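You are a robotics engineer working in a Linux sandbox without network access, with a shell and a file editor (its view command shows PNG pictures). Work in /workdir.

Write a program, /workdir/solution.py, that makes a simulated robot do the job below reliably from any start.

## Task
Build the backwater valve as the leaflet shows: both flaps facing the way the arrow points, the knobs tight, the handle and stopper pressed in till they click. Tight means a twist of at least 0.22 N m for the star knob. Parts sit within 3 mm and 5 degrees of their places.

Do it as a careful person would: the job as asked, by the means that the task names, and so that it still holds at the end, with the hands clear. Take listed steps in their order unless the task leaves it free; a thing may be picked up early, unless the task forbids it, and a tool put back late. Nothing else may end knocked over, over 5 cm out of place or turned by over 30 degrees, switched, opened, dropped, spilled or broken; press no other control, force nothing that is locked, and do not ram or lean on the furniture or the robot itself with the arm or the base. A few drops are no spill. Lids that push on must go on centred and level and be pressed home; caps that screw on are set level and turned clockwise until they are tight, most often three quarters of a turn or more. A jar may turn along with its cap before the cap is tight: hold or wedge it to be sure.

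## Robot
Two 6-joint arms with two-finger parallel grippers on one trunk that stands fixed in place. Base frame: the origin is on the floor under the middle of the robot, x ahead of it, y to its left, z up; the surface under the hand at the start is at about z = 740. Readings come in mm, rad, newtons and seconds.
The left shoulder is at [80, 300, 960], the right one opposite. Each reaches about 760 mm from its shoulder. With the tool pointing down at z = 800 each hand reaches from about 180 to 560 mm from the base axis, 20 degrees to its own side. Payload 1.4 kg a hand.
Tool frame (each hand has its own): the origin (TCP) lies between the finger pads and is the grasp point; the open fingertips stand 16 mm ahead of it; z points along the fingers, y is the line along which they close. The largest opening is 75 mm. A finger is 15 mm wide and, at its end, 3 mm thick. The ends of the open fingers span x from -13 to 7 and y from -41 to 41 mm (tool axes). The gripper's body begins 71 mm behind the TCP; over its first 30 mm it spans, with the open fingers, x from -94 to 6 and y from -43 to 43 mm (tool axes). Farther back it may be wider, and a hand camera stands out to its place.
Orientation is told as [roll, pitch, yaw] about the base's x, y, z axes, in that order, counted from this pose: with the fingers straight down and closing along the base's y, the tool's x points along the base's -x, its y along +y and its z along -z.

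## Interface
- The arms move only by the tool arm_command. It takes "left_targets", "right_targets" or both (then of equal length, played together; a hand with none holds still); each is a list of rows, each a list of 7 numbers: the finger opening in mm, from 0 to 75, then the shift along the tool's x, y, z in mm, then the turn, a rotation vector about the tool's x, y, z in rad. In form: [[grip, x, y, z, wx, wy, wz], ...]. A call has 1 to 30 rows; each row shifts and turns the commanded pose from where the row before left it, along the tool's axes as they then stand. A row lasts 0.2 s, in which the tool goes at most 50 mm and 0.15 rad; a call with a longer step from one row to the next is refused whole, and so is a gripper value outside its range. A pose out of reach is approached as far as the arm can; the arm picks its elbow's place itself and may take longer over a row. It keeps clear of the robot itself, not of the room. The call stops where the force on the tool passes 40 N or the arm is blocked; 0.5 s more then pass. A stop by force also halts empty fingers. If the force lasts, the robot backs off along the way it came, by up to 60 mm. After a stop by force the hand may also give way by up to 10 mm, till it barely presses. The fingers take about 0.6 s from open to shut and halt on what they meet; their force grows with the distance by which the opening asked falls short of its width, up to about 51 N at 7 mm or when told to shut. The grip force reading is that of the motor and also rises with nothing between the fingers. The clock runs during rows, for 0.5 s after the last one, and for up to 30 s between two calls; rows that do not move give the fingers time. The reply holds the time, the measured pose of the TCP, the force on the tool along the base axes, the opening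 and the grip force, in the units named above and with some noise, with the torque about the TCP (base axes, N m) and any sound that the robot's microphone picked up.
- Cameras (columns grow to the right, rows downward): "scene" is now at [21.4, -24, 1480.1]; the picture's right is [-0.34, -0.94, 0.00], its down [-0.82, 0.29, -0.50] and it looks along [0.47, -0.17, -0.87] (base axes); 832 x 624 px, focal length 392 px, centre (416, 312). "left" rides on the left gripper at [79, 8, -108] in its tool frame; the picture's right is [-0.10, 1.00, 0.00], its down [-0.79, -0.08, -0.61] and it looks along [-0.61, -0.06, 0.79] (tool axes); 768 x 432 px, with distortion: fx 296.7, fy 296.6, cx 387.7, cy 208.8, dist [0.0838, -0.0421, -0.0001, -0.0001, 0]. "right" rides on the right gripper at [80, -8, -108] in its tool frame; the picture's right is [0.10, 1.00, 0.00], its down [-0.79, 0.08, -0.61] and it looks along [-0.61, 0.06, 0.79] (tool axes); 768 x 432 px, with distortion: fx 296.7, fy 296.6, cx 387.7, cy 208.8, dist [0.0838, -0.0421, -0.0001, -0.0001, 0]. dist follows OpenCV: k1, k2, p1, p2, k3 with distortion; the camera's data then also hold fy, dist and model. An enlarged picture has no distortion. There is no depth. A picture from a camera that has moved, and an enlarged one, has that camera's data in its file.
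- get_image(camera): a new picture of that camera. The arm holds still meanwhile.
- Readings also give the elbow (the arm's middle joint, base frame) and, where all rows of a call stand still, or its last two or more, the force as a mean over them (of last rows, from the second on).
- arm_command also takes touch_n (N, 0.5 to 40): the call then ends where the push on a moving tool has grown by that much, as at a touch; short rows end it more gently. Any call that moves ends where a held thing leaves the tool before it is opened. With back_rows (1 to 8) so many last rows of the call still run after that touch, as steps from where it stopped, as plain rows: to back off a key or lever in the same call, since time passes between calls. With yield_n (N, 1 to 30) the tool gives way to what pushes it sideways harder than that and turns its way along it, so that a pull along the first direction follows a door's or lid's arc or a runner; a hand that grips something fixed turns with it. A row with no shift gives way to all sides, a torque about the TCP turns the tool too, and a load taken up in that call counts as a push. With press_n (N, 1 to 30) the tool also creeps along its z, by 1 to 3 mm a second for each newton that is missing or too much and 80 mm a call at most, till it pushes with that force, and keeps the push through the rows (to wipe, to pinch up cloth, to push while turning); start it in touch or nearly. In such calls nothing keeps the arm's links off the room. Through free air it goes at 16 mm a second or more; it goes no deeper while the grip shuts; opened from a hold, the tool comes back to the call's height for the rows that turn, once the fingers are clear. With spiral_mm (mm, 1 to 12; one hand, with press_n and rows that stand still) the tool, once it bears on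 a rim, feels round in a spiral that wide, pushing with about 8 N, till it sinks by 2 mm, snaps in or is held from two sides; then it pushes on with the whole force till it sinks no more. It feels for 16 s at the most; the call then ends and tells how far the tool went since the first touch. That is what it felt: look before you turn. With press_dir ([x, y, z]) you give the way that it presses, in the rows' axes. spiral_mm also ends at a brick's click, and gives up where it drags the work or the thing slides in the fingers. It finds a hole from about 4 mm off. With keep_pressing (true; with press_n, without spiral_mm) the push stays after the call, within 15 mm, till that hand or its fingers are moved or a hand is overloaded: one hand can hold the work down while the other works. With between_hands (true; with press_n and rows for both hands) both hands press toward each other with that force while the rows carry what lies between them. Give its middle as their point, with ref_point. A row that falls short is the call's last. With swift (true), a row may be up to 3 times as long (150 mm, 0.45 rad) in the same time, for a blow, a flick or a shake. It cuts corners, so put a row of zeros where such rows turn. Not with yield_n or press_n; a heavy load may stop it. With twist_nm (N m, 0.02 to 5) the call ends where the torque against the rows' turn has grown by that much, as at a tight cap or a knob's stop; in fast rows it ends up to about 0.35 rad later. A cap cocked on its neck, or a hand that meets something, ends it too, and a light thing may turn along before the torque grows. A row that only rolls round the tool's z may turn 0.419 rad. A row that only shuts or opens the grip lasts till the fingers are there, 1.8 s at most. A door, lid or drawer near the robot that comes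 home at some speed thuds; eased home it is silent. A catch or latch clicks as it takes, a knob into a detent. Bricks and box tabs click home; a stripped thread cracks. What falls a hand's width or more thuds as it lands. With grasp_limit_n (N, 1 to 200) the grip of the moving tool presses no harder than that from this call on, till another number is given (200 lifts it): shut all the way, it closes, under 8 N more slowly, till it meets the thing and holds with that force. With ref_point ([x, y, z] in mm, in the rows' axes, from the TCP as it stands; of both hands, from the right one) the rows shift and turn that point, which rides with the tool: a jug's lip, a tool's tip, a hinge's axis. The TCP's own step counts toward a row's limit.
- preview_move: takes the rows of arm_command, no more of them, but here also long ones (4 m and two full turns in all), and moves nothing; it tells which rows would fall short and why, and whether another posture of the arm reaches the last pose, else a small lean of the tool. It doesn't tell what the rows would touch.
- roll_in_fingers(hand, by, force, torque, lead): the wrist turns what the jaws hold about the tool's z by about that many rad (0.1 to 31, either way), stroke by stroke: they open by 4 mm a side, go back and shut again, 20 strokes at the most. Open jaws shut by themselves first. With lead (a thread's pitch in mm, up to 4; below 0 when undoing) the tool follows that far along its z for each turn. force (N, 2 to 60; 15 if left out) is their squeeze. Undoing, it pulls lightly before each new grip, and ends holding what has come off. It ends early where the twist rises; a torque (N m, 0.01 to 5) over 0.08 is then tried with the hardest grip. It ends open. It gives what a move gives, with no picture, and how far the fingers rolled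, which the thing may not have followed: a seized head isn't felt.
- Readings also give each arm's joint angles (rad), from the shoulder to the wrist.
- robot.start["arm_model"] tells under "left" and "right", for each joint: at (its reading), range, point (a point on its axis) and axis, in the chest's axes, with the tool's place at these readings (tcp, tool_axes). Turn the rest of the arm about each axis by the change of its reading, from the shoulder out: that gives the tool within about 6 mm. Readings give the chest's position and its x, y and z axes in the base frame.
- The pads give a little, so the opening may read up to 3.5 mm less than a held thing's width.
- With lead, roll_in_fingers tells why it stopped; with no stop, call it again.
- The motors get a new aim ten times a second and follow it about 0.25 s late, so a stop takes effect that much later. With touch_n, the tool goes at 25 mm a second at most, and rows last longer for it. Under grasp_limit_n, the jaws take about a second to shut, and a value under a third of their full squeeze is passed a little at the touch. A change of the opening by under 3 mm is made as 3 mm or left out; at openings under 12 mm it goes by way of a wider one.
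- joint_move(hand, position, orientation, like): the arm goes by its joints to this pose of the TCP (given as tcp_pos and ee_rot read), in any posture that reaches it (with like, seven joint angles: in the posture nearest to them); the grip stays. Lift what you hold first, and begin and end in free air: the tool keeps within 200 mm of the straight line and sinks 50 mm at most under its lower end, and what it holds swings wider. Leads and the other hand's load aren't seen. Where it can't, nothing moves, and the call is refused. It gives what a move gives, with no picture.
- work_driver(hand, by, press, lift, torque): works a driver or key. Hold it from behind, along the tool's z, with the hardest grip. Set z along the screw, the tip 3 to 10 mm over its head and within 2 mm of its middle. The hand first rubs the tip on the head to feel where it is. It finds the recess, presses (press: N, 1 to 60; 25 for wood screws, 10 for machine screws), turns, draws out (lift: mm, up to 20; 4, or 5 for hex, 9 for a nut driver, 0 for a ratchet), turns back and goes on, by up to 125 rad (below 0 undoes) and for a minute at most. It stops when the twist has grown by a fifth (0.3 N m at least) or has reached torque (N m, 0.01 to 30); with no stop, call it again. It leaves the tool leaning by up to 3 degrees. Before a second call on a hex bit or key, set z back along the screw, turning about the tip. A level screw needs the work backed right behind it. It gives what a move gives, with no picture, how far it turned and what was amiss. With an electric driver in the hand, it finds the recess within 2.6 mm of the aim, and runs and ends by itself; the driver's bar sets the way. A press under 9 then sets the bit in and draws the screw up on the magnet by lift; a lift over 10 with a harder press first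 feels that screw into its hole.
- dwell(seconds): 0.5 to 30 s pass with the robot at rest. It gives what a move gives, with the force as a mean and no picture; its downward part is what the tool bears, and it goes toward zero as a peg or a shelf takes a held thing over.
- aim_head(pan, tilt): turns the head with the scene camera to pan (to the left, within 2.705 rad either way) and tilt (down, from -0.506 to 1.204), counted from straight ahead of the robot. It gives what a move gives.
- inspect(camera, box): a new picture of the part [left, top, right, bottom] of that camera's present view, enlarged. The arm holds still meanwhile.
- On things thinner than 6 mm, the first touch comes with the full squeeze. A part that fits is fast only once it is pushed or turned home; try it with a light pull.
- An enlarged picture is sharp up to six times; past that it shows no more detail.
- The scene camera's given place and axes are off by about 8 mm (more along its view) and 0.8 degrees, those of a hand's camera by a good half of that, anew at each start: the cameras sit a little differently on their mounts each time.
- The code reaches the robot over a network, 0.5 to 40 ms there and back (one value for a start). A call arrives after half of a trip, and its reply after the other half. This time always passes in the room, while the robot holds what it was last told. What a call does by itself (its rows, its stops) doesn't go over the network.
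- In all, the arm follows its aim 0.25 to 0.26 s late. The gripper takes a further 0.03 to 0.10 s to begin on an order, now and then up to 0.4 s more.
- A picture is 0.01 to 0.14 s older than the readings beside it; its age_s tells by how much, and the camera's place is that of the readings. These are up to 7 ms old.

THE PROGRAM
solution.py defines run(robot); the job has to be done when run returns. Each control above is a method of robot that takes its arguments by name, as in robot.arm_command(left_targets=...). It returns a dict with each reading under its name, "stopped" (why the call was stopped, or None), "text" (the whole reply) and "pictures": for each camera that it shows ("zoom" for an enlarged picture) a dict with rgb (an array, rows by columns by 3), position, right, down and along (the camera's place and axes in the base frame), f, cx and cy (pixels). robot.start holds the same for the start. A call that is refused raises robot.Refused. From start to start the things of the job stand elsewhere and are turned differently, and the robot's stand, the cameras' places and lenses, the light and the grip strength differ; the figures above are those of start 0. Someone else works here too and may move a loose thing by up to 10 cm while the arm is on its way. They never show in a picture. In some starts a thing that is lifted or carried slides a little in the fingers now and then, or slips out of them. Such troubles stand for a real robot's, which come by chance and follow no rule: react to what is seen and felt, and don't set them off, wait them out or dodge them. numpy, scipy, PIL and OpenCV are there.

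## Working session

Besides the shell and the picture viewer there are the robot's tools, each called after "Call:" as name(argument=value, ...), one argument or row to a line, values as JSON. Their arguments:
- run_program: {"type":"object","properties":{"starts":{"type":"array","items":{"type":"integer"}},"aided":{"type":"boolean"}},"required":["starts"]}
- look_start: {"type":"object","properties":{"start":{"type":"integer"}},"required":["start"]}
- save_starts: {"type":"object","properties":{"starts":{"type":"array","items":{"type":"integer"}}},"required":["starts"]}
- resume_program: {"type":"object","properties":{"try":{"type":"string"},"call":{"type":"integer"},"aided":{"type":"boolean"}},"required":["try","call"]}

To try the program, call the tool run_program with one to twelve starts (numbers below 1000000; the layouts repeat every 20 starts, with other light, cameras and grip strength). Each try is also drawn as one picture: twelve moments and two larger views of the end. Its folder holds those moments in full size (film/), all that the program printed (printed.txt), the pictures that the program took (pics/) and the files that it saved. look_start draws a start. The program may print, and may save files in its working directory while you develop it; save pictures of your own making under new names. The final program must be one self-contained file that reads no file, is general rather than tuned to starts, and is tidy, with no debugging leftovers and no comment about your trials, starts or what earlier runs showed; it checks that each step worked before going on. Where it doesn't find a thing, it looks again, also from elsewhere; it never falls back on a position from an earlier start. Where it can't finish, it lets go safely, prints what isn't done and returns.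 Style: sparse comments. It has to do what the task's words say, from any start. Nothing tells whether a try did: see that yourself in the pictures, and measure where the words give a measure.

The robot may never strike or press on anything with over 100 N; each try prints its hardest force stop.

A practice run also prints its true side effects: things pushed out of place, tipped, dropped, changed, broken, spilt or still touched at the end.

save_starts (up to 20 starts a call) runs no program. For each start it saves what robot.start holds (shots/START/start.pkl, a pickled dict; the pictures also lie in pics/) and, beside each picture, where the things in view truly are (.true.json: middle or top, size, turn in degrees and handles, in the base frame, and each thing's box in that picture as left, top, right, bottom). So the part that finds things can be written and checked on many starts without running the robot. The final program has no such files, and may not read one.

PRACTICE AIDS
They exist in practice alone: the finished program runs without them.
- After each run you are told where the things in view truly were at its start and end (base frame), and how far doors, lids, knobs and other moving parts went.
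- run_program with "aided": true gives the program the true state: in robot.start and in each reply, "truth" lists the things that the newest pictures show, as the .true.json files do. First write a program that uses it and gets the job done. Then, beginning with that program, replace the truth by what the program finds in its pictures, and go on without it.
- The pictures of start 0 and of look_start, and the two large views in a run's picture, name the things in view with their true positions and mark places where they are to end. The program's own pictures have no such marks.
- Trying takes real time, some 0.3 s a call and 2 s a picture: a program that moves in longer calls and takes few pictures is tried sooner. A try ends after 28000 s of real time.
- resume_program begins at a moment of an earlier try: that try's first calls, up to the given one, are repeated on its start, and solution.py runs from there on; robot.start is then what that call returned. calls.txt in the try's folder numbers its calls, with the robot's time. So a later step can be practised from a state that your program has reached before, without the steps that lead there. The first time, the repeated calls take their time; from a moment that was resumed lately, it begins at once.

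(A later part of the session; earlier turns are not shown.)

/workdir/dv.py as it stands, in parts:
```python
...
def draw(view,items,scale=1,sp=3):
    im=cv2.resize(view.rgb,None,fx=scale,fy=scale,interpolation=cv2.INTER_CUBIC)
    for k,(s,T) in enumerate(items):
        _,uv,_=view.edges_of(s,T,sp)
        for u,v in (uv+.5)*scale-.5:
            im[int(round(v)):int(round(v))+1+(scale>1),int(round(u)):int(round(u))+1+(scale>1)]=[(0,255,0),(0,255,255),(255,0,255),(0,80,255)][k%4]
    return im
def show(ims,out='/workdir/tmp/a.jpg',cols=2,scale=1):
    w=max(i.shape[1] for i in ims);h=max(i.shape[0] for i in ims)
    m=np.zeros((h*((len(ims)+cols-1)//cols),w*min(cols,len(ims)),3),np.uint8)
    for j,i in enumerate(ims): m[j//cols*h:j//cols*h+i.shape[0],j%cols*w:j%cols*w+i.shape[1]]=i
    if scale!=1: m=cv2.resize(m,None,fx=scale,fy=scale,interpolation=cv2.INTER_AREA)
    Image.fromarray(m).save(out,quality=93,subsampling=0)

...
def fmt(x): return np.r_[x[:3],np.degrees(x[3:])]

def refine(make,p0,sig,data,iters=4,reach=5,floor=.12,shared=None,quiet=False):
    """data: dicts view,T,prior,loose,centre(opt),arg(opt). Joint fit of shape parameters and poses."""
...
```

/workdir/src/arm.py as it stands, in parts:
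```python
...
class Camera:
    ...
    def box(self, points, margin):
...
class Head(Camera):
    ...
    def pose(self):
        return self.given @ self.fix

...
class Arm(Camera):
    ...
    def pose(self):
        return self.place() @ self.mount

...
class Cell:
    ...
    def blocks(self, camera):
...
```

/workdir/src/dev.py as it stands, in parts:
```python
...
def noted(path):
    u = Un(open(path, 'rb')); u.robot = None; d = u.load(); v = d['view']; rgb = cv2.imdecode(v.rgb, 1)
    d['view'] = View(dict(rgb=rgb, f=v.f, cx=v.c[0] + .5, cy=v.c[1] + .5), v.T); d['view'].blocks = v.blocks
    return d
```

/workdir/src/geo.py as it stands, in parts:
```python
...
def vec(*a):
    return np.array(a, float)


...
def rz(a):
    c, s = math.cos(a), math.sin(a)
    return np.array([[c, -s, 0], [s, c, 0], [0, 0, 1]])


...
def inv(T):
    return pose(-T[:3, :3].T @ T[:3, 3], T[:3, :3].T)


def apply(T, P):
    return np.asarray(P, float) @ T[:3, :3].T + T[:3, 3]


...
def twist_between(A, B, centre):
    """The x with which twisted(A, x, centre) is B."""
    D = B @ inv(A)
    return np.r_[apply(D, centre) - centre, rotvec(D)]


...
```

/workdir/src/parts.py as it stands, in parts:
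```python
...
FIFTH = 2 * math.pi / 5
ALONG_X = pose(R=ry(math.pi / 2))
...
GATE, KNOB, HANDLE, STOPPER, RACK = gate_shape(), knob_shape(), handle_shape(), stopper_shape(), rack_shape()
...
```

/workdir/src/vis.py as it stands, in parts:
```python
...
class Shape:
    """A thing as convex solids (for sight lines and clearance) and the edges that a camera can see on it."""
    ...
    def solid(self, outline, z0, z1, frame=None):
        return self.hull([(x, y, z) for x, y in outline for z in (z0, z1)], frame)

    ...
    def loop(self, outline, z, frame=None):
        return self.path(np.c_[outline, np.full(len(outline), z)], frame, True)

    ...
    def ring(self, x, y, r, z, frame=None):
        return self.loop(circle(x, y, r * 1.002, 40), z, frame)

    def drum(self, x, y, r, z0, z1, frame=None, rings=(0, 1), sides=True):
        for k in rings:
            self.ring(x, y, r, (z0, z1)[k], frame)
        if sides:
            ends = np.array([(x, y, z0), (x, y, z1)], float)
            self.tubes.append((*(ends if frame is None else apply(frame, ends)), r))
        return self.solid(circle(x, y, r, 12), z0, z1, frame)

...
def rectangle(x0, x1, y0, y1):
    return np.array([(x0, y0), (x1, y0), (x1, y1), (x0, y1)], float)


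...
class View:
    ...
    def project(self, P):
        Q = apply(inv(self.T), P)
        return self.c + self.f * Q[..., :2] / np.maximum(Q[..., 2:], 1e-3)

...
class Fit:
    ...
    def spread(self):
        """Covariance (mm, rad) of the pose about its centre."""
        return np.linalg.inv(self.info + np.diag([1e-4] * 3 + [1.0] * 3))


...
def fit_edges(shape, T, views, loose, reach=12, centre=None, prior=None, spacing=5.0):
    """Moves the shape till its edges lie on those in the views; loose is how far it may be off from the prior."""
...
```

```bash
cd /workdir && grep -v "^   [0-9][0-9][0-9]_" runs/015_start2/printed.txt | cut -c1-260 | tail -52; sed -n '596,606p' runs/015_start2/calls.txt | cut -c1-220
```

```text
PLAN Lw26([0,0,22] 38) put12
[559] l reach at [  35.1 -151.9  -92.6] lag [ 0.2 -0.1 -0.2] open 44.5 F [-0.2 -0.2 -0.7] Tq [ 0.01  0.02 -0.02] 
[563] l reach at [  34.7 -142.5 -116.1] lag [-0.3 -0.3 -0.4] open 44.5 F [ 0.4  0.1 -0.7] Tq [-0.02 -0.02 -0.01] 
[564] l clasp at [  34.9 -142.9 -115.5] lag [-0.7 -0.5  0.2] open 24.8 F [ 0.  -0.7 -0.6] Tq [-0.01 -0.05  0.01] 
[565] l lift at [  33.8 -142.9  -82. ] lag [ 0.   1.1 -1.5] open 24.8 F [-0.8 -0.7 -1.1] Tq [ 0.02 -0.02 -0.02] 
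PLAN put12
   watcher 0.6971469336961393 [0.42 0.44 0.44 0.44 0.44] 50
[573] l line up at [-63.4 -10.4  59.8] lag [0.2 0.  0.5] open 24.8 F [1.2 0.4 0.5] Tq [-0.03  0.   -0.01] (np.float64(3.32), 0.2)
[577] l line up at [-62.6  -8.6  59.2] lag [0.5 0.2 0.6] open 24.8 F [ 2.1 -1.8  0.2] Tq [ 0.    0.01 -0.03] (np.float64(1.74), 0.22)
[581] l line up at [-64.3  -8.   59.3] lag [-0.3 -0.  -1.1] open 24.8 F [-1.1  0.8 -0.4] Tq [-0.02 -0.03  0.03] (np.float64(0.25), 0.23)
[592] l settled at [-63.9  -8.6  59.5] lag [-0.7 -0.3  0.1] open 24.8 F [ 0.6 -0.3 -1. ] Tq [0.01 0.   0.02] 1.4017802711501162
lean 38.29791443164364 [(array([-65.,  -0.,  43.]), -88.0, 1)]
=== CHECKPOINT stopper over call 593 real 371s
[594] l down at [-64.1  -6.9  45.3] lag [0. 0. 0.] open 24.8 F [ 2.  -0.7  1.6] Tq [0.   0.02 0.01] stopped in row 10 (left hand): the force on the tool changed by as muc
[ 1.25 -0.19  1.48 -0.23 -0.45  0.11] [(array([-64.,   1.,  29.]), -88.0, 1)]

[596] l press 10 at [-65.   -6.8  42.6] lag [0. 0. 0.] open 24.8 F [-3.6  0.9  9.9] Tq [ 0.07  0.13 -0.01] 
[ 1.61  0.69 -1.14 -0.26 -0.86  0.14] [(array([-64.,   1.,  28.]), -88.0, 1)]
   SOUND 598 heard: snap

[598] l press 18 at [-64.7  -6.9  38.9] lag [0. 0. 0.] open 24.8 F [-9.4  0.8 18.1] Tq [0.25 0.06 0.07] 
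[ 1.99  0.62 -4.77  0.22 -1.61 -0.28] [(array([-64.,   1.,  27.]), -88.0, 0)]

[600] l press 26 at [-64.7  -7.   33.3] lag [0. 0. 0.] open 24.8 F [-12.9   2.   26.1] Tq [0.16 0.14 0.1 ] 
[  2.33   0.74 -10.28   0.31  -2.    -0.25] [(array([-64.,   1.,  27.]), -88.0, 0)]

[602] l press 30 at [-66.   -7.7  27.4] lag [0. 0. 0.] open 24.8 F [-16.9   1.8  30.7] Tq [0.34 0.05 0.11] 
[  2.05   2.75 -16.05   1.12  -2.26  -0.34] [(array([-64.,   1.,  27.]), -89.0, 0)]
[(array([-64.,   1.,  27.]), -97.0, 0)]
=== CHECKPOINT stopper done call 608 real 413s
PLAN Rw22([0,-4,30] 68) lay[ 476. -538.] Rw56([0,-3,47] 75) put-8
[614] r reach at [ 179.4 -104.5 -105.1] lag [ 0.2  0.2 -0.7] open 35.7 F [ 0.8 -0.5 -0.4] Tq [-0.01  0.01  0.  ] 
[621] r reach at [ 179.5  -81.3 -116.4] lag [0. 0. 0.] open 35.7 F [-2.4 -1.  11.6] Tq [ 0.   -0.01 -0.01] stopped in row 5 (right hand): the force on the tool changed by as muc
[622] r clasp at [ 178.9  -79.9 -118. ] lag [ 1.4  0.6 -1.6] open 0.0 F [0.5 0.8 4.5] Tq [-0.01 -0.03  0.  ] 
Traceback (most recent call last):
  File "solution.py", line 1617, in run
    try: main(robot)
         ~~~~^^^^^^^
  File "solution.py", line 1651, in main
    arm, poses = c.bring(t, [(0, [at(x, 0, 35, a), at(x, 0, seat, a)]) for a in turns])
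                 ~~~~~~~^^^^^^^^^^^^^^^^^^^^^^^^^^^^^^^^^^^^^^^^^^^^^^^^^^^^^^^^^^^^^^^
  File "solution.py", line 1495, in bring
    self.take(thing, *step)
    ~~~~~~~~~^^^^^^^^^^^^^^
  File "solution.py", line 1456, in take
    self.clasp(arm, thing, grip)
    ~~~~~~~~~~^^^^^^^^^^^^^^^^^^
  File "solution.py", line 1438, in clasp
    raise Trouble(f"the {thing.name} was not gripped")
<run_path>.Trouble: the handle was not gripped

=== CHECKPOINT crash call 623 real 435s
596 948.9 s arm_command
597 948.9 s inspect
598 951.8 s arm_command
599 951.9 s inspect
600 954.8 s arm_command
601 954.8 s inspect
602 957.8 s arm_command
603 957.8 s inspect
604 959.2 s arm_command
605 960.7 s arm_command
606 966.5 s arm_command
```

```bash
cd /workdir && grep -v "settle \[" runs/012_start2/printed.txt | cut -c1-200 | head -90
```

```text
   009_body sup 0.88 n 810 moved [ 4.4 -3.4  0.7 -2.1  0.6  3. ]
   011_body sup 0.84 n 544 moved [-4.3  0.6  0.9  1.7 -0.4 -2.2]
   013_body sup 0.93 n 629 moved [-0.5 -2.  -1.8  0.1  1.7  0.9]
   015_body sup 0.85 n 668 moved [-0.1 -1.3 -2.3 -0.1 -0.2  0. ]
   017_body sup 0.92 n 639 moved [-0.6  0.3 -1.1 -0.1  0.1 -0.1]
   020_body sup 0.89 n 596 moved [ 0.7  0.6 -0.  -0.1  0.1  0. ]
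   022_body sup 0.89 n 561 moved [ 0.6  2.2 -2.  -0.2 -0.3  0.1]
   024_body sup 0.90 n 606 moved [ 1.5  1.6  1.  -0.1  0.3  0. ]
   028_body sup 0.86 n 781 moved [ 3.4 -1.9 -3.6 -0.1  1.6 -2.7]
   030_body sup 0.85 n 508 moved [-7.1  2.   3.6 -0.1 -0.7  1.6]
   032_body sup 0.88 n 665 moved [-0.3 -1.5 -1.3  0.3  0.8 -0.6]
   034_body sup 0.86 n 545 moved [ 0.1 -0.9  0.5 -0.2  0.2  0. ]
   036_body sup 0.86 n 748 moved [-0.3  0.7  0.2 -0.   0.1 -0.2]
   039_body sup 0.86 n 678 moved [ 0.9 -1.9 -0.3 -0.   0.2 -0.5]
   041_body sup 0.90 n 593 moved [ 0.6 -0.1 -1.3  0.   0.1  0.1]
   043_body sup 0.86 n 748 moved [-0.  -1.7 -0.  -0.2  0.   0.1]
=== CHECKPOINT setup call 44 real 73s
PLAN Rw44([-7,0,125] 90) PASS t39 Lw6([0,-41,97] 60) put-100
   048_spot sup 0.69 n 105 moved [-2.1 -1.1  3.   0.1 -0.   0.4]
[50] r reach at [-242.2  -25.9    5.4] lag [-0.1  0.2 -0.4] open 58.1 F [-0.5 -2.4  1.1] Tq [0.   0.05 0.01] 
   051_spot sup 0.56 n 170 moved [ 2.5  0.  -2.8 -0.1 -0.3 -1.1]
[56] r reach at [-243.2   -5.6  -14.7] lag [0.3 0.2 0.1] open 58.1 F [-2.5 -1.1  2. ] Tq [ 0.04  0.02 -0.01] 
[57] r clasp at [-243.3   -5.4  -14.4] lag [0.5 0.3 0.5] open 43.5 F [ 0.2 -0.1  0.3] Tq [0.13 0.02 0.  ] 
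[58] r lift at [-242.2   -5.2   21.9] lag [  0.1  -1.4 -13.6] open 43.5 F [ 0.3  0.8 -4. ] Tq [ 0.01 -0.05  0.03] 
   059_held sup 0.57 n 236 moved [-1.7 -0.  -0.3  0.  -2.3  0.2]
PLAN PASS t39 Lw6([0,-41,97] 60) put-100
   062_held sup 0.52 n 288 moved [-1.6 -1.5  0.5  1.5 -2.  -1.1]
   065_spot sup 0.63 n 259 moved [ 4.3 -4.5  0.5 -1.1  0.5  0.4]
[68] l reach at [ -80.8 -205.8  174.7] lag [-0.3  0.2 -0.5] open 26.5 F [0.3 0.8 0.6] Tq [ 0.02 -0.02 -0.04] 
   069_spot sup 0.58 n 254 moved [-0.7  1.   1.3 -0.5 -0.3  0.4]
[75] l reach at [ -64.9 -202.1  156.2] lag [-0.1  0.2 -0.2] open 26.5 F [0.1 0.  0.9] Tq [0.02 0.03 0.  ] 
[76] l clasp at [ -65.3 -201.8  156.2] lag [ 0.2  0.6 -0.2] open 5.8 F [0.8 0.5 0.3] Tq [-0.02  0.    0.02] 
[78] r back at [  19.5 -196.9  186.3] lag [-1.7 -2.9 -0.4] open 53.7 F [ 0.5 -0.2 -0.1] Tq [ 0.   -0.05  0.04] 
   080_held sup 0.61 n 210 moved [-0.6  2.6  3.4 -1.8 -1.4  1.3]
PLAN put-100
=== CHECKPOINT steel gate held call 80 real 137s
   watcher 2.2396600659888 [0.51 0.52 0.52 0.53 0.55] 27
   089_held sup 0.64 n 188 moved [-1.3 -0.   0.1 -0.3 -1.1  0.9]
   089_valve sup 0.91 n 212 moved [ 0.5  1.6  2.2 -0.1 -0.2  0.3]
   090_valve sup 0.87 n 301 moved [ 0.   1.6  0.1  0.1 -0.   0.1]
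   090_watch sup 0.56 n 387 moved [-3.6  0.  -1.   0.2  2.1 -0.6]
[90] l line up at [-43.2 -51.7 105.7] lag [-0.5 -0.3 -1.9] open 5.8 F [ 1.8 -2.2 -0.7] Tq [ 0.02  0.15 -0.03] (np.float64(8.69), 0.37)
   097_held sup 0.65 n 196 moved [-1.3 -0.1  2.9 -0.3 -2.9 -0.2]
   097_valve sup 0.90 n 200 moved [-1.7 -1.5 -0.7  0.  -0.1 -0.1]
   098_valve sup 0.88 n 315 moved [0.1 1.5 0.1 0.1 0.  0.1]
   098_watch sup 0.59 n 357 moved [ 0.4  0.4 -3.   0.3  2.7 -0.4]
[98] l line up at [-46.9 -49.2 111.2] lag [-0.8 -0.  -1.9] open 5.8 F [-0.7  0.2 -3. ] Tq [-0.03  0.06 -0.01] (np.float64(1.77), 0.44)
   105_held sup 0.66 n 198 moved [-1.1  0.   3.7 -0.2 -1.6 -0.3]
   105_valve sup 0.91 n 199 moved [-0.3  1.  -0.8 -0.  -0.3  0. ]
   106_valve sup 0.88 n 314 moved [0.1 1.5 0.1 0.1 0.  0. ]
   106_watch sup 0.57 n 352 moved [ 0.   0.7 -4.1  0.   1.5 -0.2]
[106] l line up at [-44.3 -49.9 111.5] lag [ 0.  -0.7 -0.6] open 5.8 F [-0.1 -0.1 -2. ] Tq [-0.01  0.11 -0.04] (np.float64(1.38), 0.43)
[115] l settled at [-44.9 -49.6 112. ] lag [-0.1 -0.3  0.3] open 5.8 F [ 0.3  0.1 -0.9] Tq [0.   0.13 0.04] 0.2570924171882481
   TRUE steel gate [(array([-43.,  -0.,  73.]), 1, 0)]
[117] l down -10.0 at [-44.5 -49.7  94.6] lag [-0.2 -0.7  0.9] open 5.8 F [ 0.2 -0.3 -1.1] Tq [-0.01  0.1  -0.01] 
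[ 0.05 -0.4   1.04  0.18 -0.14 -0.03]
[118] l down -25.0 at [-45.1 -48.6  78.6] lag [ 0.9 -0.1 -0.1] open 5.8 F [-0.8  0.8 -1. ] Tq [-0.02  0.1  -0.03] 
[ 1.09  0.54  0.01  0.31 -0.11  0.05]
[119] l down -60.0 at [-44.1 -48.7  45.6] lag [ 0.9 -1.1  1.9] open 5.8 F [-0.2  0.  -1.9] Tq [-0.02  0.09 -0.14] 
[ 0.88 -0.04  1.95  0.69  0.   -0.16]
[120] l down -100.0 at [-44.4 -48.5   6.9] lag [ 1.1 -0.8  3.2] open 5.8 F [-2.2  1.4  2.1] Tq [-0.11  0.21 -0.32] 
[ 1.58  1.04  3.55  1.09 -0.28 -0.02]
   TRUE steel gate [(array([-42.,   1., -31.]), 0, 1)]
   TRUE steel gate [(array([-42.,  -0., -67.]), 0, 0)]
=== CHECKPOINT steel gate in call 127 real 198s
PLAN Lw44([-4,0,124] 38) PASS t49 Rw6([0,-41,97] 60) put-100
   130_spot sup 0.70 n 348 moved [-5.3 -0.9  0.2  0.2 -0.5 -0.7]
[136] l reach at [-244.5   51.7   18.2] lag [-1.  -0.2 -0.9] open 58.1 F [ 3.2 -0.8  0.4] Tq [-0.03  0.02  0.01] 
   137_spot sup 0.79 n 505 moved [ 1.   0.9  0.5  0.  -0.8  0.1]
[143] l reach at [-245.4   61.6   -2.3] lag [ 0.8 -0.4  1.8] open 58.1 F [-1.5 -0.7 -0.4] Tq [-0.04  0.04 -0.01] 
[144] l clasp at [-245.8   61.2   -2.3] lag [ 0.4 -0.   1.8] open 42.8 F [ 1.  -1.2  1.9] Tq [0.13 0.12 0.07] 
[145] l lift at [-246.3   61.1   44.7] lag [-0.1  0.5 -3. ] open 42.8 F [-1.   0.1 -1.3] Tq [ 0.   -0.04  0.01] 
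   146_held sup 0.78 n 527 moved [-0.7  0.1 -0.3  0.1 -0.6  0.1]
PLAN PASS t49 Rw6([0,-41,97] 60) put-100
   149_held sup 0.74 n 525 moved [ 0.7  0.3  0.4 -0.2  0.5 -0.3]
   153_spot sup 0.73 n 268 moved [-6.   6.2 -3.5  0.1  0.6  0.6]
[157] r reach at [ -56.2 -150.4  210.4] lag [-0.1  0.3  0.7] open 25.5 F [-0.2 -1.8 -0.1] Tq [ 0.01 -0.01  0.  ] 
   158_spot sup 0.67 n 282 moved [ 4.1 -1.3 -3.  -0.1  0.2  0.2]
[160] r reach at [ -72.5 -149.2  191.6] lag [-0.4 -0.1  0.4] open 25.5 F [-0.9 -2.4 -0.1] Tq [0.09 0.08 0.08] 
[161] r clasp at [ -72.6 -148.5  192.1] lag [ 0.3 -0.   0.9] open 5.4 F [-0.1 -0.5  0.8] Tq [ 0.    0.07 -0.07] 
[163] l back at [-145.6 -211.8  239.1] lag [-2.1  0.  -1.4] open 54.1 F [ 0.7 -1.4  1.5] Tq [0.01 0.   0.01] 
   166_held sup 0.67 n 235 moved [-0.3 -1.   1.   1.3  1.7  1.8]
PLAN put-100
=== CHECKPOINT black gate held call 166 real 269s
   watcher 1.8959065976394618 [0.58 0.59 0.59 0.6  0.6 ] 37
   175_held sup 0.69 n 174 moved [ 1.8  0.5  0.4 -0.1 -2.3  0.4]
   175_valve sup 0.88 n 222 moved [ 0.8 -2.6  1.4  0.2 -0.3 -0.2]
   176_valve sup 0.89 n 261 moved [-1.2 -0.9 -0.1 -0.1  0.  -0.2]
   176_watch sup 0.79 n 209 moved [-8.1 -1.1  4.1 -0.4  2.5  0.4]
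[176] r line up at [ 24.  -54.8 111.7] lag [ 0.5 -0.3  0.2] open 5.4 F [ 0.3 -0.7 -0.2] Tq [ 0.    0.06 -0.02] (np.float64(12.24), 0.38)
```

```bash
cd /workdir && ls runs/012_start2/ | grep "^n" | tr '\n' ' '; ls runs/014_start2/ | grep "^n" | tr '\n' ' '; cat > tmp/t.py <<'E'
import os;os.environ['MODS']='geo vis parts hand arm cal plan act dev'
exec(open('/workdir/dv.py').read())
ims=[]
for n in ('065_spot','069_spot','153_spot','098_watch','176_watch','149_held'):
    d=noted(f'/workdir/runs/012_start2/n{n}.pkl');v=d['view'];uv=v.project(apply(d['fit'].T,np.concatenate(GATE.corners)));lo=np.clip(uv.min(0)-10,0,v.size).astype(int);hi=np.clip(uv.max(0)+10,0,v.size).astype(int)
    s=520/max(hi-lo);im=draw(v,[(GATE,d['fit'].T)],2,7)[2*lo[1]:2*hi[1],2*lo[0]:2*hi[0]]
    im=(255*(im/255.)**0.6).astype(np.uint8)
    ims.append(cv2.resize(im,None,fx=s/2,fy=s/2,interpolation=cv2.INTER_AREA))
show(ims,cols=3)
E
python3 tmp/t.py
```

```text
n009_body.pkl n011_body.pkl n013_body.pkl n015_body.pkl n017_body.pkl n020_body.pkl n022_body.pkl n024_body.pkl n028_body.pkl n030_body.pkl n032_body.pkl n034_body.pkl n036_body.pkl n039_body.pkl n041_body.pkl n043_body.pkl n048_spot.pkl n051_spot.pkl n059_held.pkl n062_held.pkl n065_spot.pkl n069_spot.pkl n080_held.pkl n089_held.pkl n089_valve.pkl n090_valve.pkl n090_watch.pkl n097_held.pkl n097_valve.pkl n098_valve.pkl n098_watch.pkl n105_held.pkl n105_valve.pkl n106_valve.pkl n106_watch.pkl n130_spot.pkl n137_spot.pkl n146_held.pkl n149_held.pkl n153_spot.pkl n158_spot.pkl n166_held.pkl n175_held.pkl n175_valve.pkl n176_valve.pkl n176_watch.pkl n178_held.pkl n178_valve.pkl n179_valve.pkl n179_watch.pkl n182_held.pkl n182_valve.pkl n183_valve.pkl n183_watch.pkl n354_spot.pkl n358_spot.pkl n367_held.pkl n377_held.pkl n377_valve.pkl n378_valve.pkl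 n378_watch.pkl n382_held.pkl n382_valve.pkl n383_valve.pkl n383_watch.pkl n387_held.pkl n387_valve.pkl n388_valve.pkl n388_watch.pkl n403_held.pkl n403_valve.pkl n404_valve.pkl n404_watch.pkl 
```

View /workdir/tmp/a.jpg

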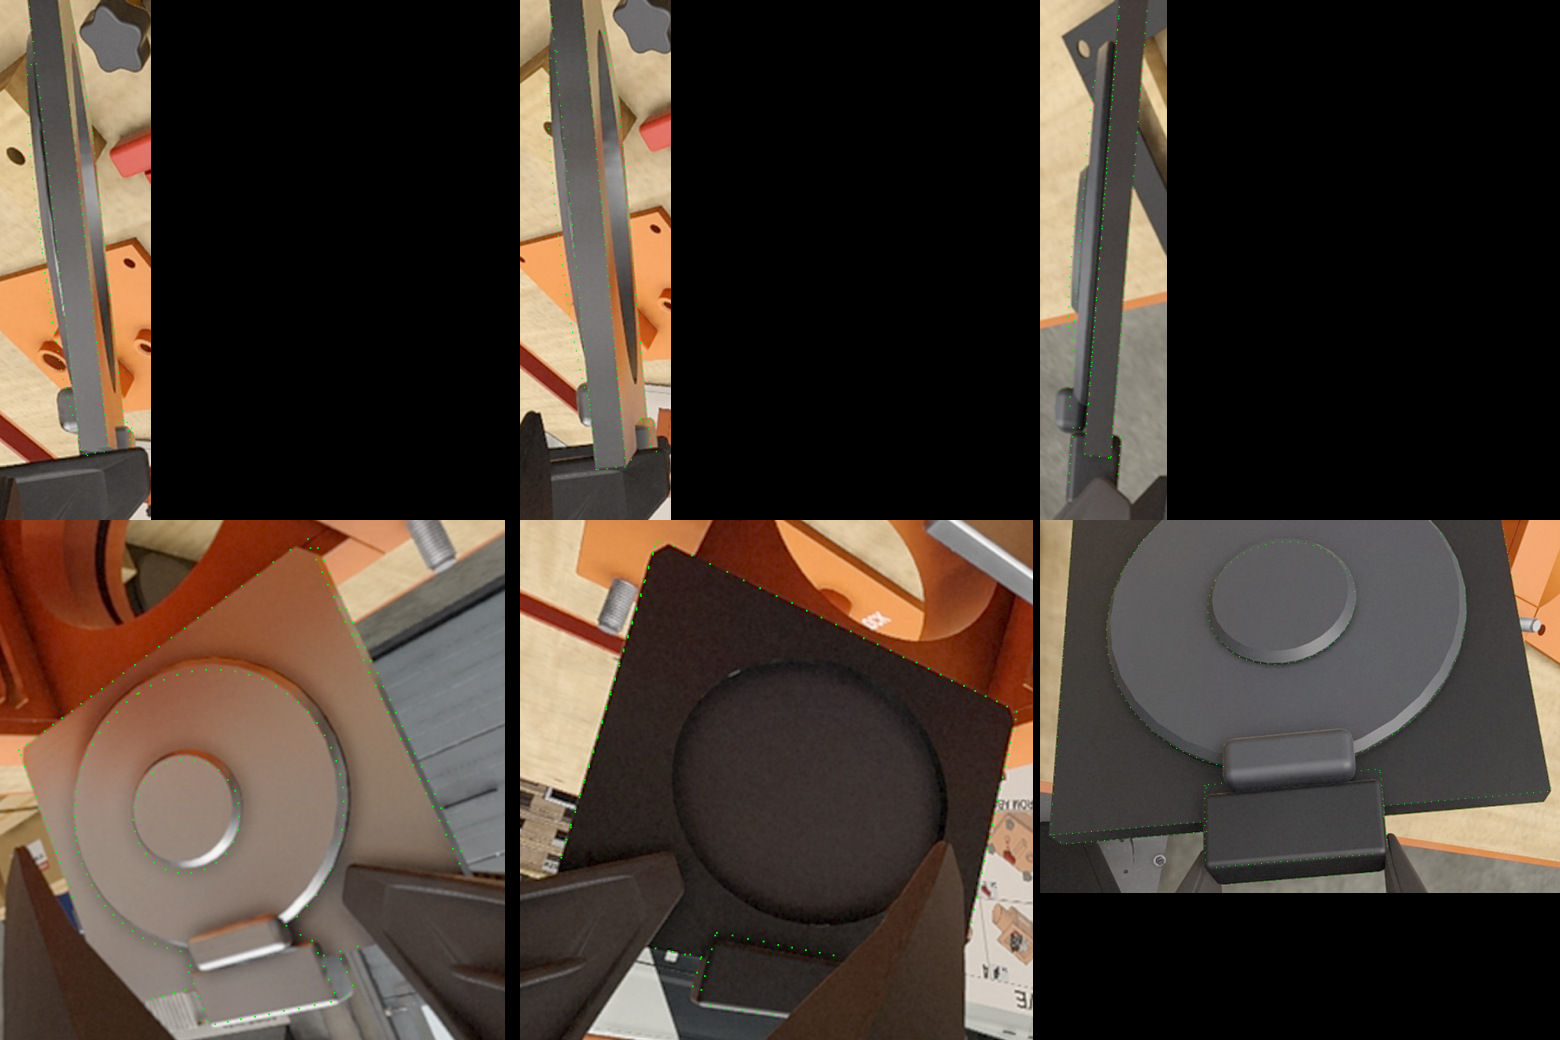

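```bash
cd /workdir && cat > tmp/fitg.py <<'E'
import os;os.environ['MODS']='geo vis parts hand arm cal plan act dev'
exec(open('/workdir/dv.py').read())
def make(p):
    t,w,h,tx,ty,tz0,tz1,cz,r1,x1,r1t,x1t,r2,x2,rb,hx,hy,hz0,hz1=p
    s=Shape();o=[(-3,-w+3),(0,-w+3),(0,w-3),(-3,w),(-h,w),(-h,-w),(-3,-w)][1:]
    s.loop(o,-t,ALONG_X).loop(o,t,ALONG_X).solid(o,-t,t,ALONG_X)
    s.box(-tx,tx,-ty,ty,tz0,tz1).box(3,hx,-hy,hy,hz0,hz1,False).loop(rectangle(-hz1,-hz0,-hy,hy),hx,ALONG_X)
    s.ring(-cz,0,rb,-t,ALONG_X).drum(-cz,0,r1,t,x1,ALONG_X,(1,),False).drum(-cz,0,r2,x1,x2,ALONG_X,(1,),False)
    return s
data=[]
for f in sorted(glob.glob('/workdir/runs/01[012]_start2/n*.pkl')):
    try: d=noted(f)
    except Exception as e: continue
    if d['shape'] is GATE and 'valve' not in f:
        data.append(dict(view=d['view'],T=d['fit'].T,prior=d['fit'].T,loose=[3,3,3,.03,.03,.03],anchor=vec(0,0,60),f=f))
print(len(data))
p0=[3,62,116,6.7,21.5,110,129.6,59.5,47.8,6.5,46.5,8,19.2,10.3,40,11.5,15.5,99,108]
p=refine(make,p0,[.1,.1,1,1,1,2,1,1,1,1.5,1,1,1,1.5,1.5,1.5,1,1.5,1.5],data,5,5)
S=make(p);ims=[]
for d in data:
    if d['f'].split('/')[-2][:3]=='012' and d['f'][-14:-4].strip('/n') in ('153_spot','098_watch','176_watch','149_held','137_spot','105_held'):
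        v=d['view'];uv=v.project(apply(d['T'],np.concatenate(GATE.corners)));lo=np.clip(uv.min(0)-10,0,v.size).astype(int);hi=np.clip(uv.max(0)+10,0,v.size).astype(int)
        s=520/max(hi-lo);im=draw(v,[(S,d['T'])],2,7)[2*lo[1]:2*hi[1],2*lo[0]:2*hi[0]];im=(255*(im/255.)**0.6).astype(np.uint8)
        ims.append(cv2.resize(im,None,fx=s/2,fy=s/2,interpolation=cv2.INTER_AREA))
show(ims,cols=3)
E
python3 tmp/fitg.py
```

```text
26
mad 0.38 support [0.79 0.75 0.67 0.62 0.82 0.77 0.81 0.76 0.69 0.77 0.7  0.77] 
 p [  3.    62.17 116.61   6.26  21.65 111.06 130.21  58.05  48.43   6.52  46.5    8.    19.76   9.56  42.28  11.43  15.73  99.48 108.55] 
 sd [0.01 0.08 0.18 0.03 0.04 0.18 0.2  0.12 0.07 0.02 1.   1.   0.03 0.04 0.09 0.05 0.05 0.17 0.18]
```

View /workdir/tmp/a.jpg

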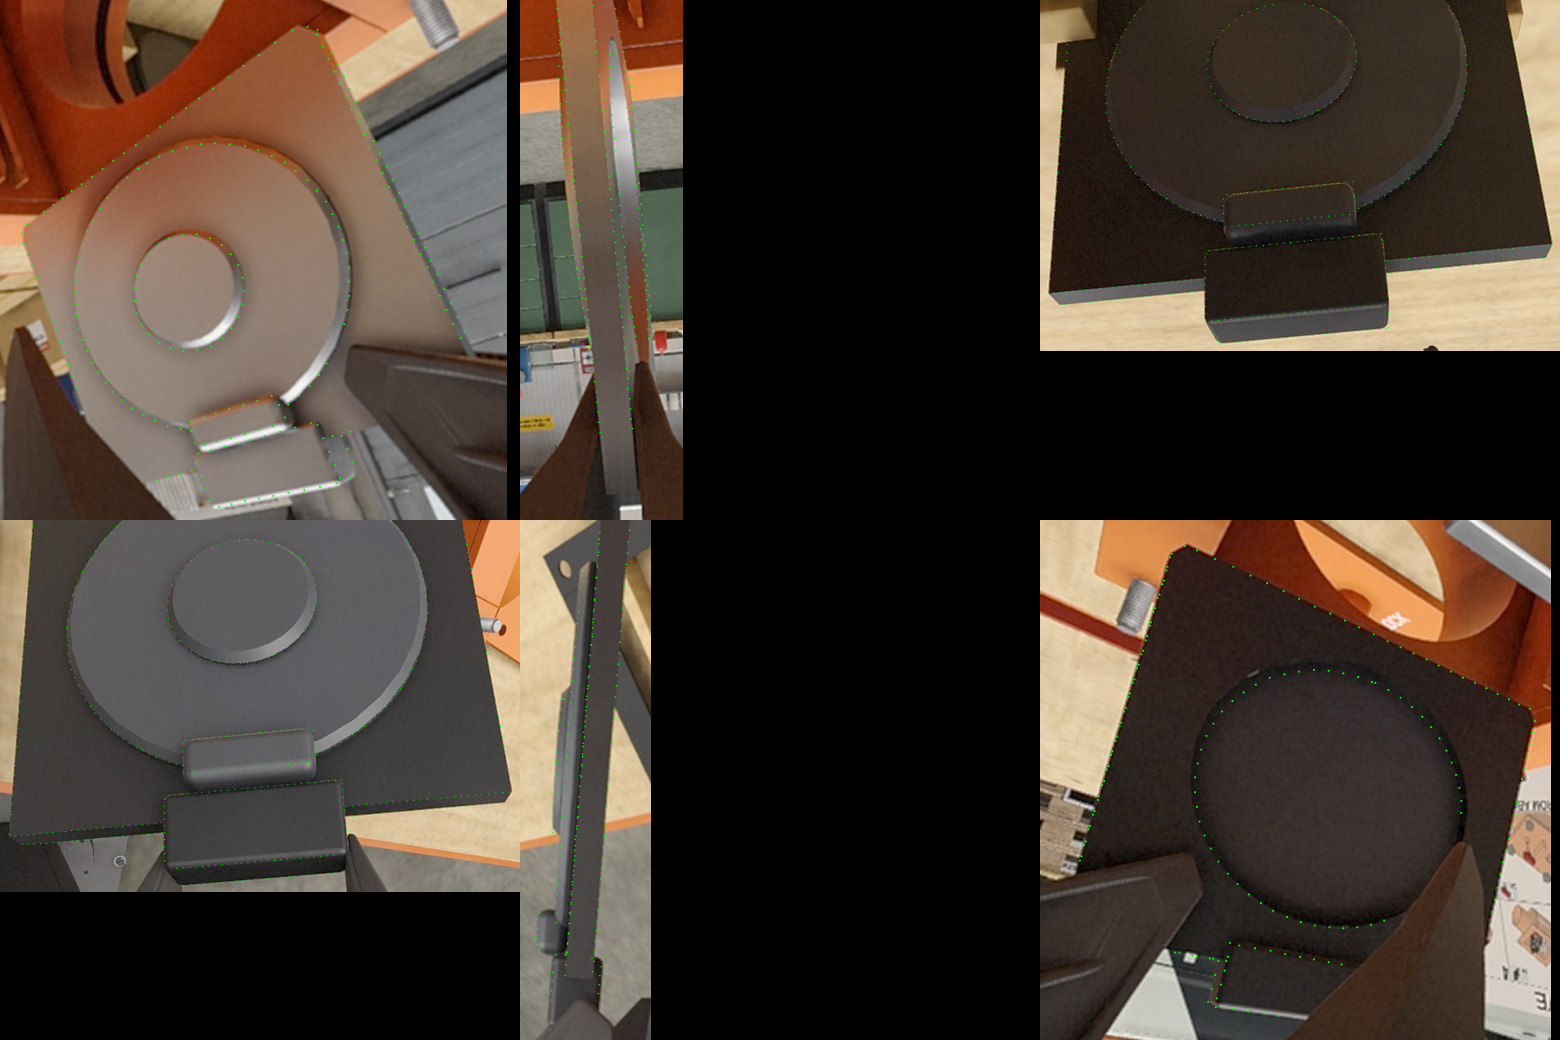

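```bash
cd /workdir && sed -i 's/t,w,h,tx,ty,tz0,tz1,cz,r1,x1,r1t,x1t,r2/t,w,h,tx,ty,tz0,tz1,cz,r1,x1,cb,x1t,r2/; s/s.ring(-cz,0,rb/s.ring(-cb,0,rb/; s/^p0=.*/p0=[3,62.1,116.6,6.3,21.6,111,130.2,58,48.4,6.5,57,8,19.8,9.6,43,11.4,15.7,99.5,108.5]/' tmp/fitg.py && python3 tmp/fitg.py
cat > tmp/fitk.py <<'E'
import os;os.environ['MODS']='geo vis parts hand arm cal plan act dev'
exec(open('/workdir/dv.py').read())
ims=[]
for n in ('354_spot','358_spot','367_held','387_held','388_watch','404_watch'):
    d=noted(f'/workdir/runs/014_start2/n{n}.pkl');v=d['view'];uv=v.project(apply(d['fit'].T,np.concatenate(KNOB.corners)));lo=np.clip(uv.min(0)-20,0,v.size).astype(int);hi=np.clip(uv.max(0)+20,0,v.size).astype(int)
    s=500/max(hi-lo);im=draw(v,[(KNOB,d['fit'].T)],3,4)[3*lo[1]:3*hi[1],3*lo[0]:3*hi[0]];im=(255*(im/255.)**0.6).astype(np.uint8)
    ims.append(cv2.resize(im,None,fx=s/3,fy=s/3,interpolation=cv2.INTER_AREA));print(n,d['fit'].support,fmt(twist_between(d['prior'],d['fit'].T,d['fit'].centre)))
show(ims,cols=3)
E
python3 tmp/fitk.py
```

```text
26
mad 0.37 support [0.76 0.76 0.69 0.63 0.82 0.79 0.81 0.77 0.7  0.79 0.72 0.78] 
 p [  3.02  62.26 116.75   6.27  21.69 111.52 130.35  58.07  48.53   6.56  56.02   8.    19.8    9.58  43.98  11.48  15.76  99.64 108.92] 
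 sd [0.01 0.08 0.18 0.03 0.04 0.18 0.19 0.12 0.07 0.03 0.13 1.   0.03 0.04 0.08 0.06 0.05 0.17 0.18]
354_spot 0.8431034126344636 [-0.32 -1.42  1.73 -0.19 -0.09  0.74]
358_spot 0.8437606895008444 [ 0.27  0.76  0.5  -0.49 -0.23  0.57]
367_held 0.7855980850233294 [-0.05  1.33  1.07 -1.16  0.08  0.72]
387_held 0.8040720709012236 [ 2.97 -0.99 -0.42 -0.36  0.07  0.04]
388_watch 0.6273168774770462 [-3.57  1.29  0.71  0.11 -0.11 -0.42]
404_watch 0.7018766036589337 [-2.99  1.02  0.61  0.15  0.09 -0.53]
```

View /workdir/tmp/a.jpg

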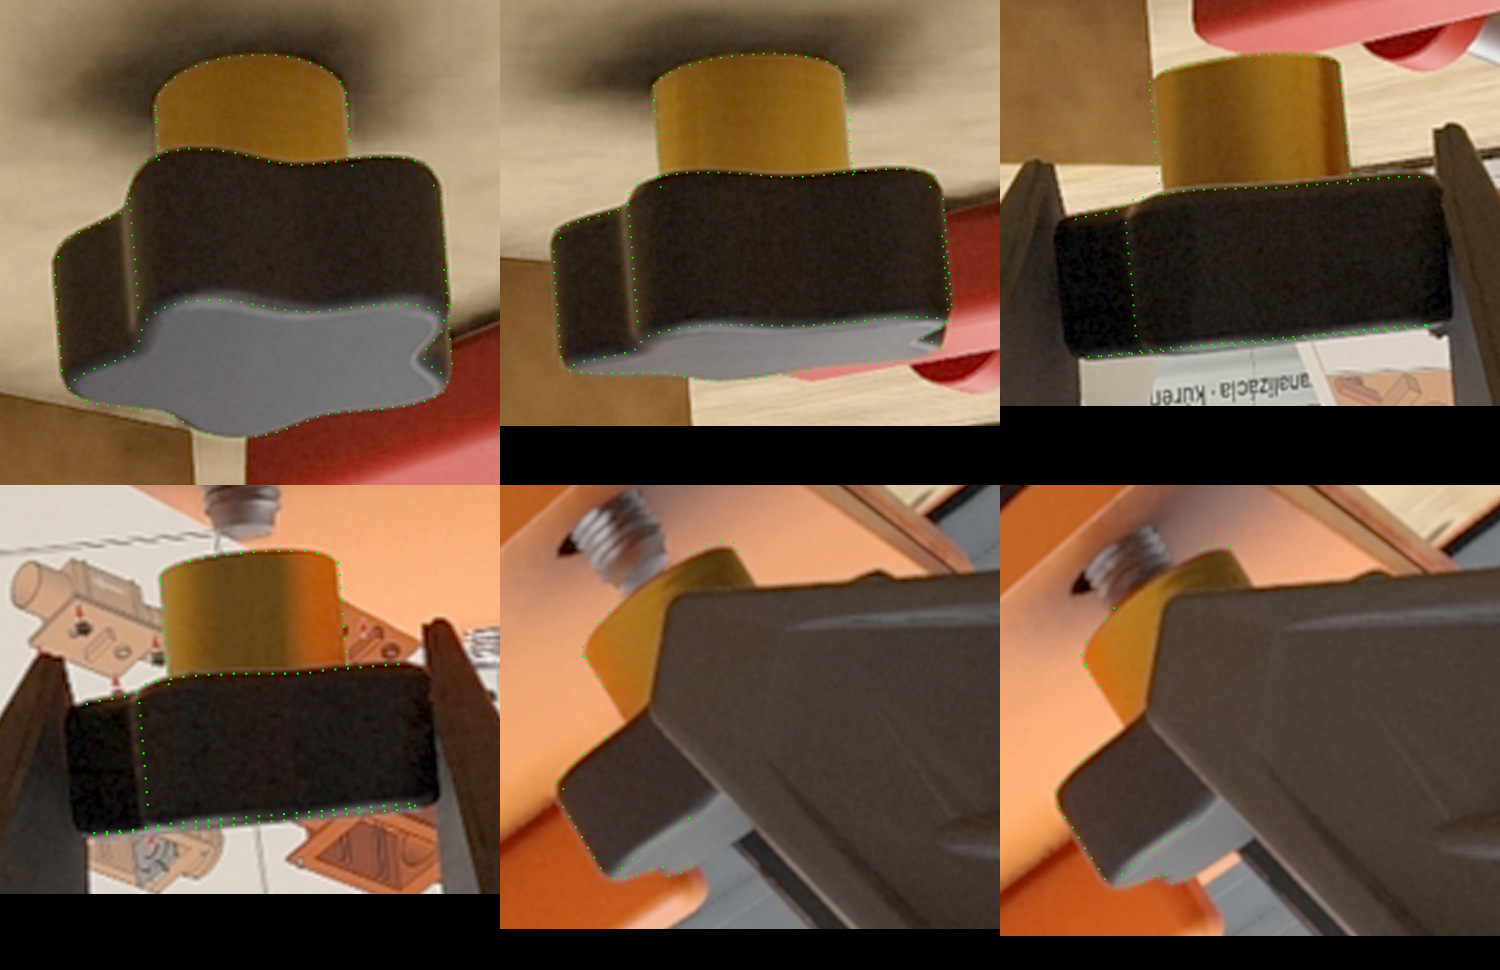

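```bash
cd /workdir && cat > tmp/fitk.py <<'E'
import os;os.environ['MODS']='geo vis parts hand arm cal plan act dev'
exec(open('/workdir/dv.py').read())
def make(p):
    rb,z0,z1,rt,rl,lc,lr,am=p
    a = np.arange(60) * math.pi / 30;f=lambda r:(r + am * np.cos(5 * a))[:, None] * np.c_[np.cos(a), np.sin(a)]
    s = Shape().loop(f(rt), z1).loop(f(rl), z0).drum(0, 0, rb, 0, z0, rings=(0,))
    for k in range(5):
        s.solid(np.r_[[(0, 0)], f(min(rt,rl)-.15)[np.arange(-6, 7, 2) + 12 * k]], z0+.2, z1-.2)
        s.drum(lc, 0, lr, z0+1, z1-1, pose(R=rz(k * FIFTH)), ())
    return s
data=[];P='/workdir/runs/014_start2/n'
for k in (377,382,387,403):
    h,va,w=noted(f'{P}{k}_held.pkl'),noted(f'{P}{k}_valve.pkl'),noted(f'{P}{k+1}_watch.pkl')
    v=h['view'];v.T=va['prior']@inv(va['fit'].T)@v.T;ch=va['prior']@inv(va['fit'].T);v.blocks={n:((s,ch@T,g) if n=='left' else (s,T,g)) for n,(s,T,g) in v.blocks.items()}
    f=fit_edges(KNOB,w['fit'].T,[v,w['view']],[3,3,3,.03,.03,.15],8,apply(w['fit'].T,(0,0,14)));print(k,f.support,fmt(twist_between(w['fit'].T,f.T,f.centre)), np.sqrt(np.diag(f.spread()))[:3])
    for x in (v,w['view']): data.append(dict(view=x,T=f.T,prior=f.T,loose=[.3,.3,.3,.02,.02,.05],anchor=vec(0,0,14)))
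for n in ('354_spot','358_spot'):
    d=noted(f'{P}{n}.pkl');data.append(dict(view=d['view'],T=d['fit'].T,prior=d['prior'],loose=[2,2,1.5,.02,.02,.05],anchor=vec(0,0,14)))
refine(make,[9.15,12.6,25.5,17,17.1,14.3,5.7,2.55],[.5]*8,data,5,5)
E
python3 tmp/fitk.py
```

```text
377 0.6791919718950117 [ 0.08  0.44 -0.2   0.57  0.1   1.85] [0.14 0.19 0.07]
382 0.6652674899160601 [ 0.06  0.19 -0.26  0.32  0.05  0.04] [0.13 0.18 0.07]
387 0.657247322677514 [-0.18  0.11 -0.21  0.66 -0.18  3.01] [0.15 0.2  0.07]
403 0.7194720132057405 [-0.16 -0.04 -0.19  0.52 -0.4   3.03] [0.14 0.18 0.07]
mad 0.36 support [0.84 0.79 0.83 0.84 0.83 0.83 0.82 0.82 0.83 0.85] 
 p [ 8.74 12.31 25.02 16.86 16.42 14.08  5.49  2.44] 
 sd [0.04 0.06 0.05 0.1  0.12 0.19 0.15 0.07]
```

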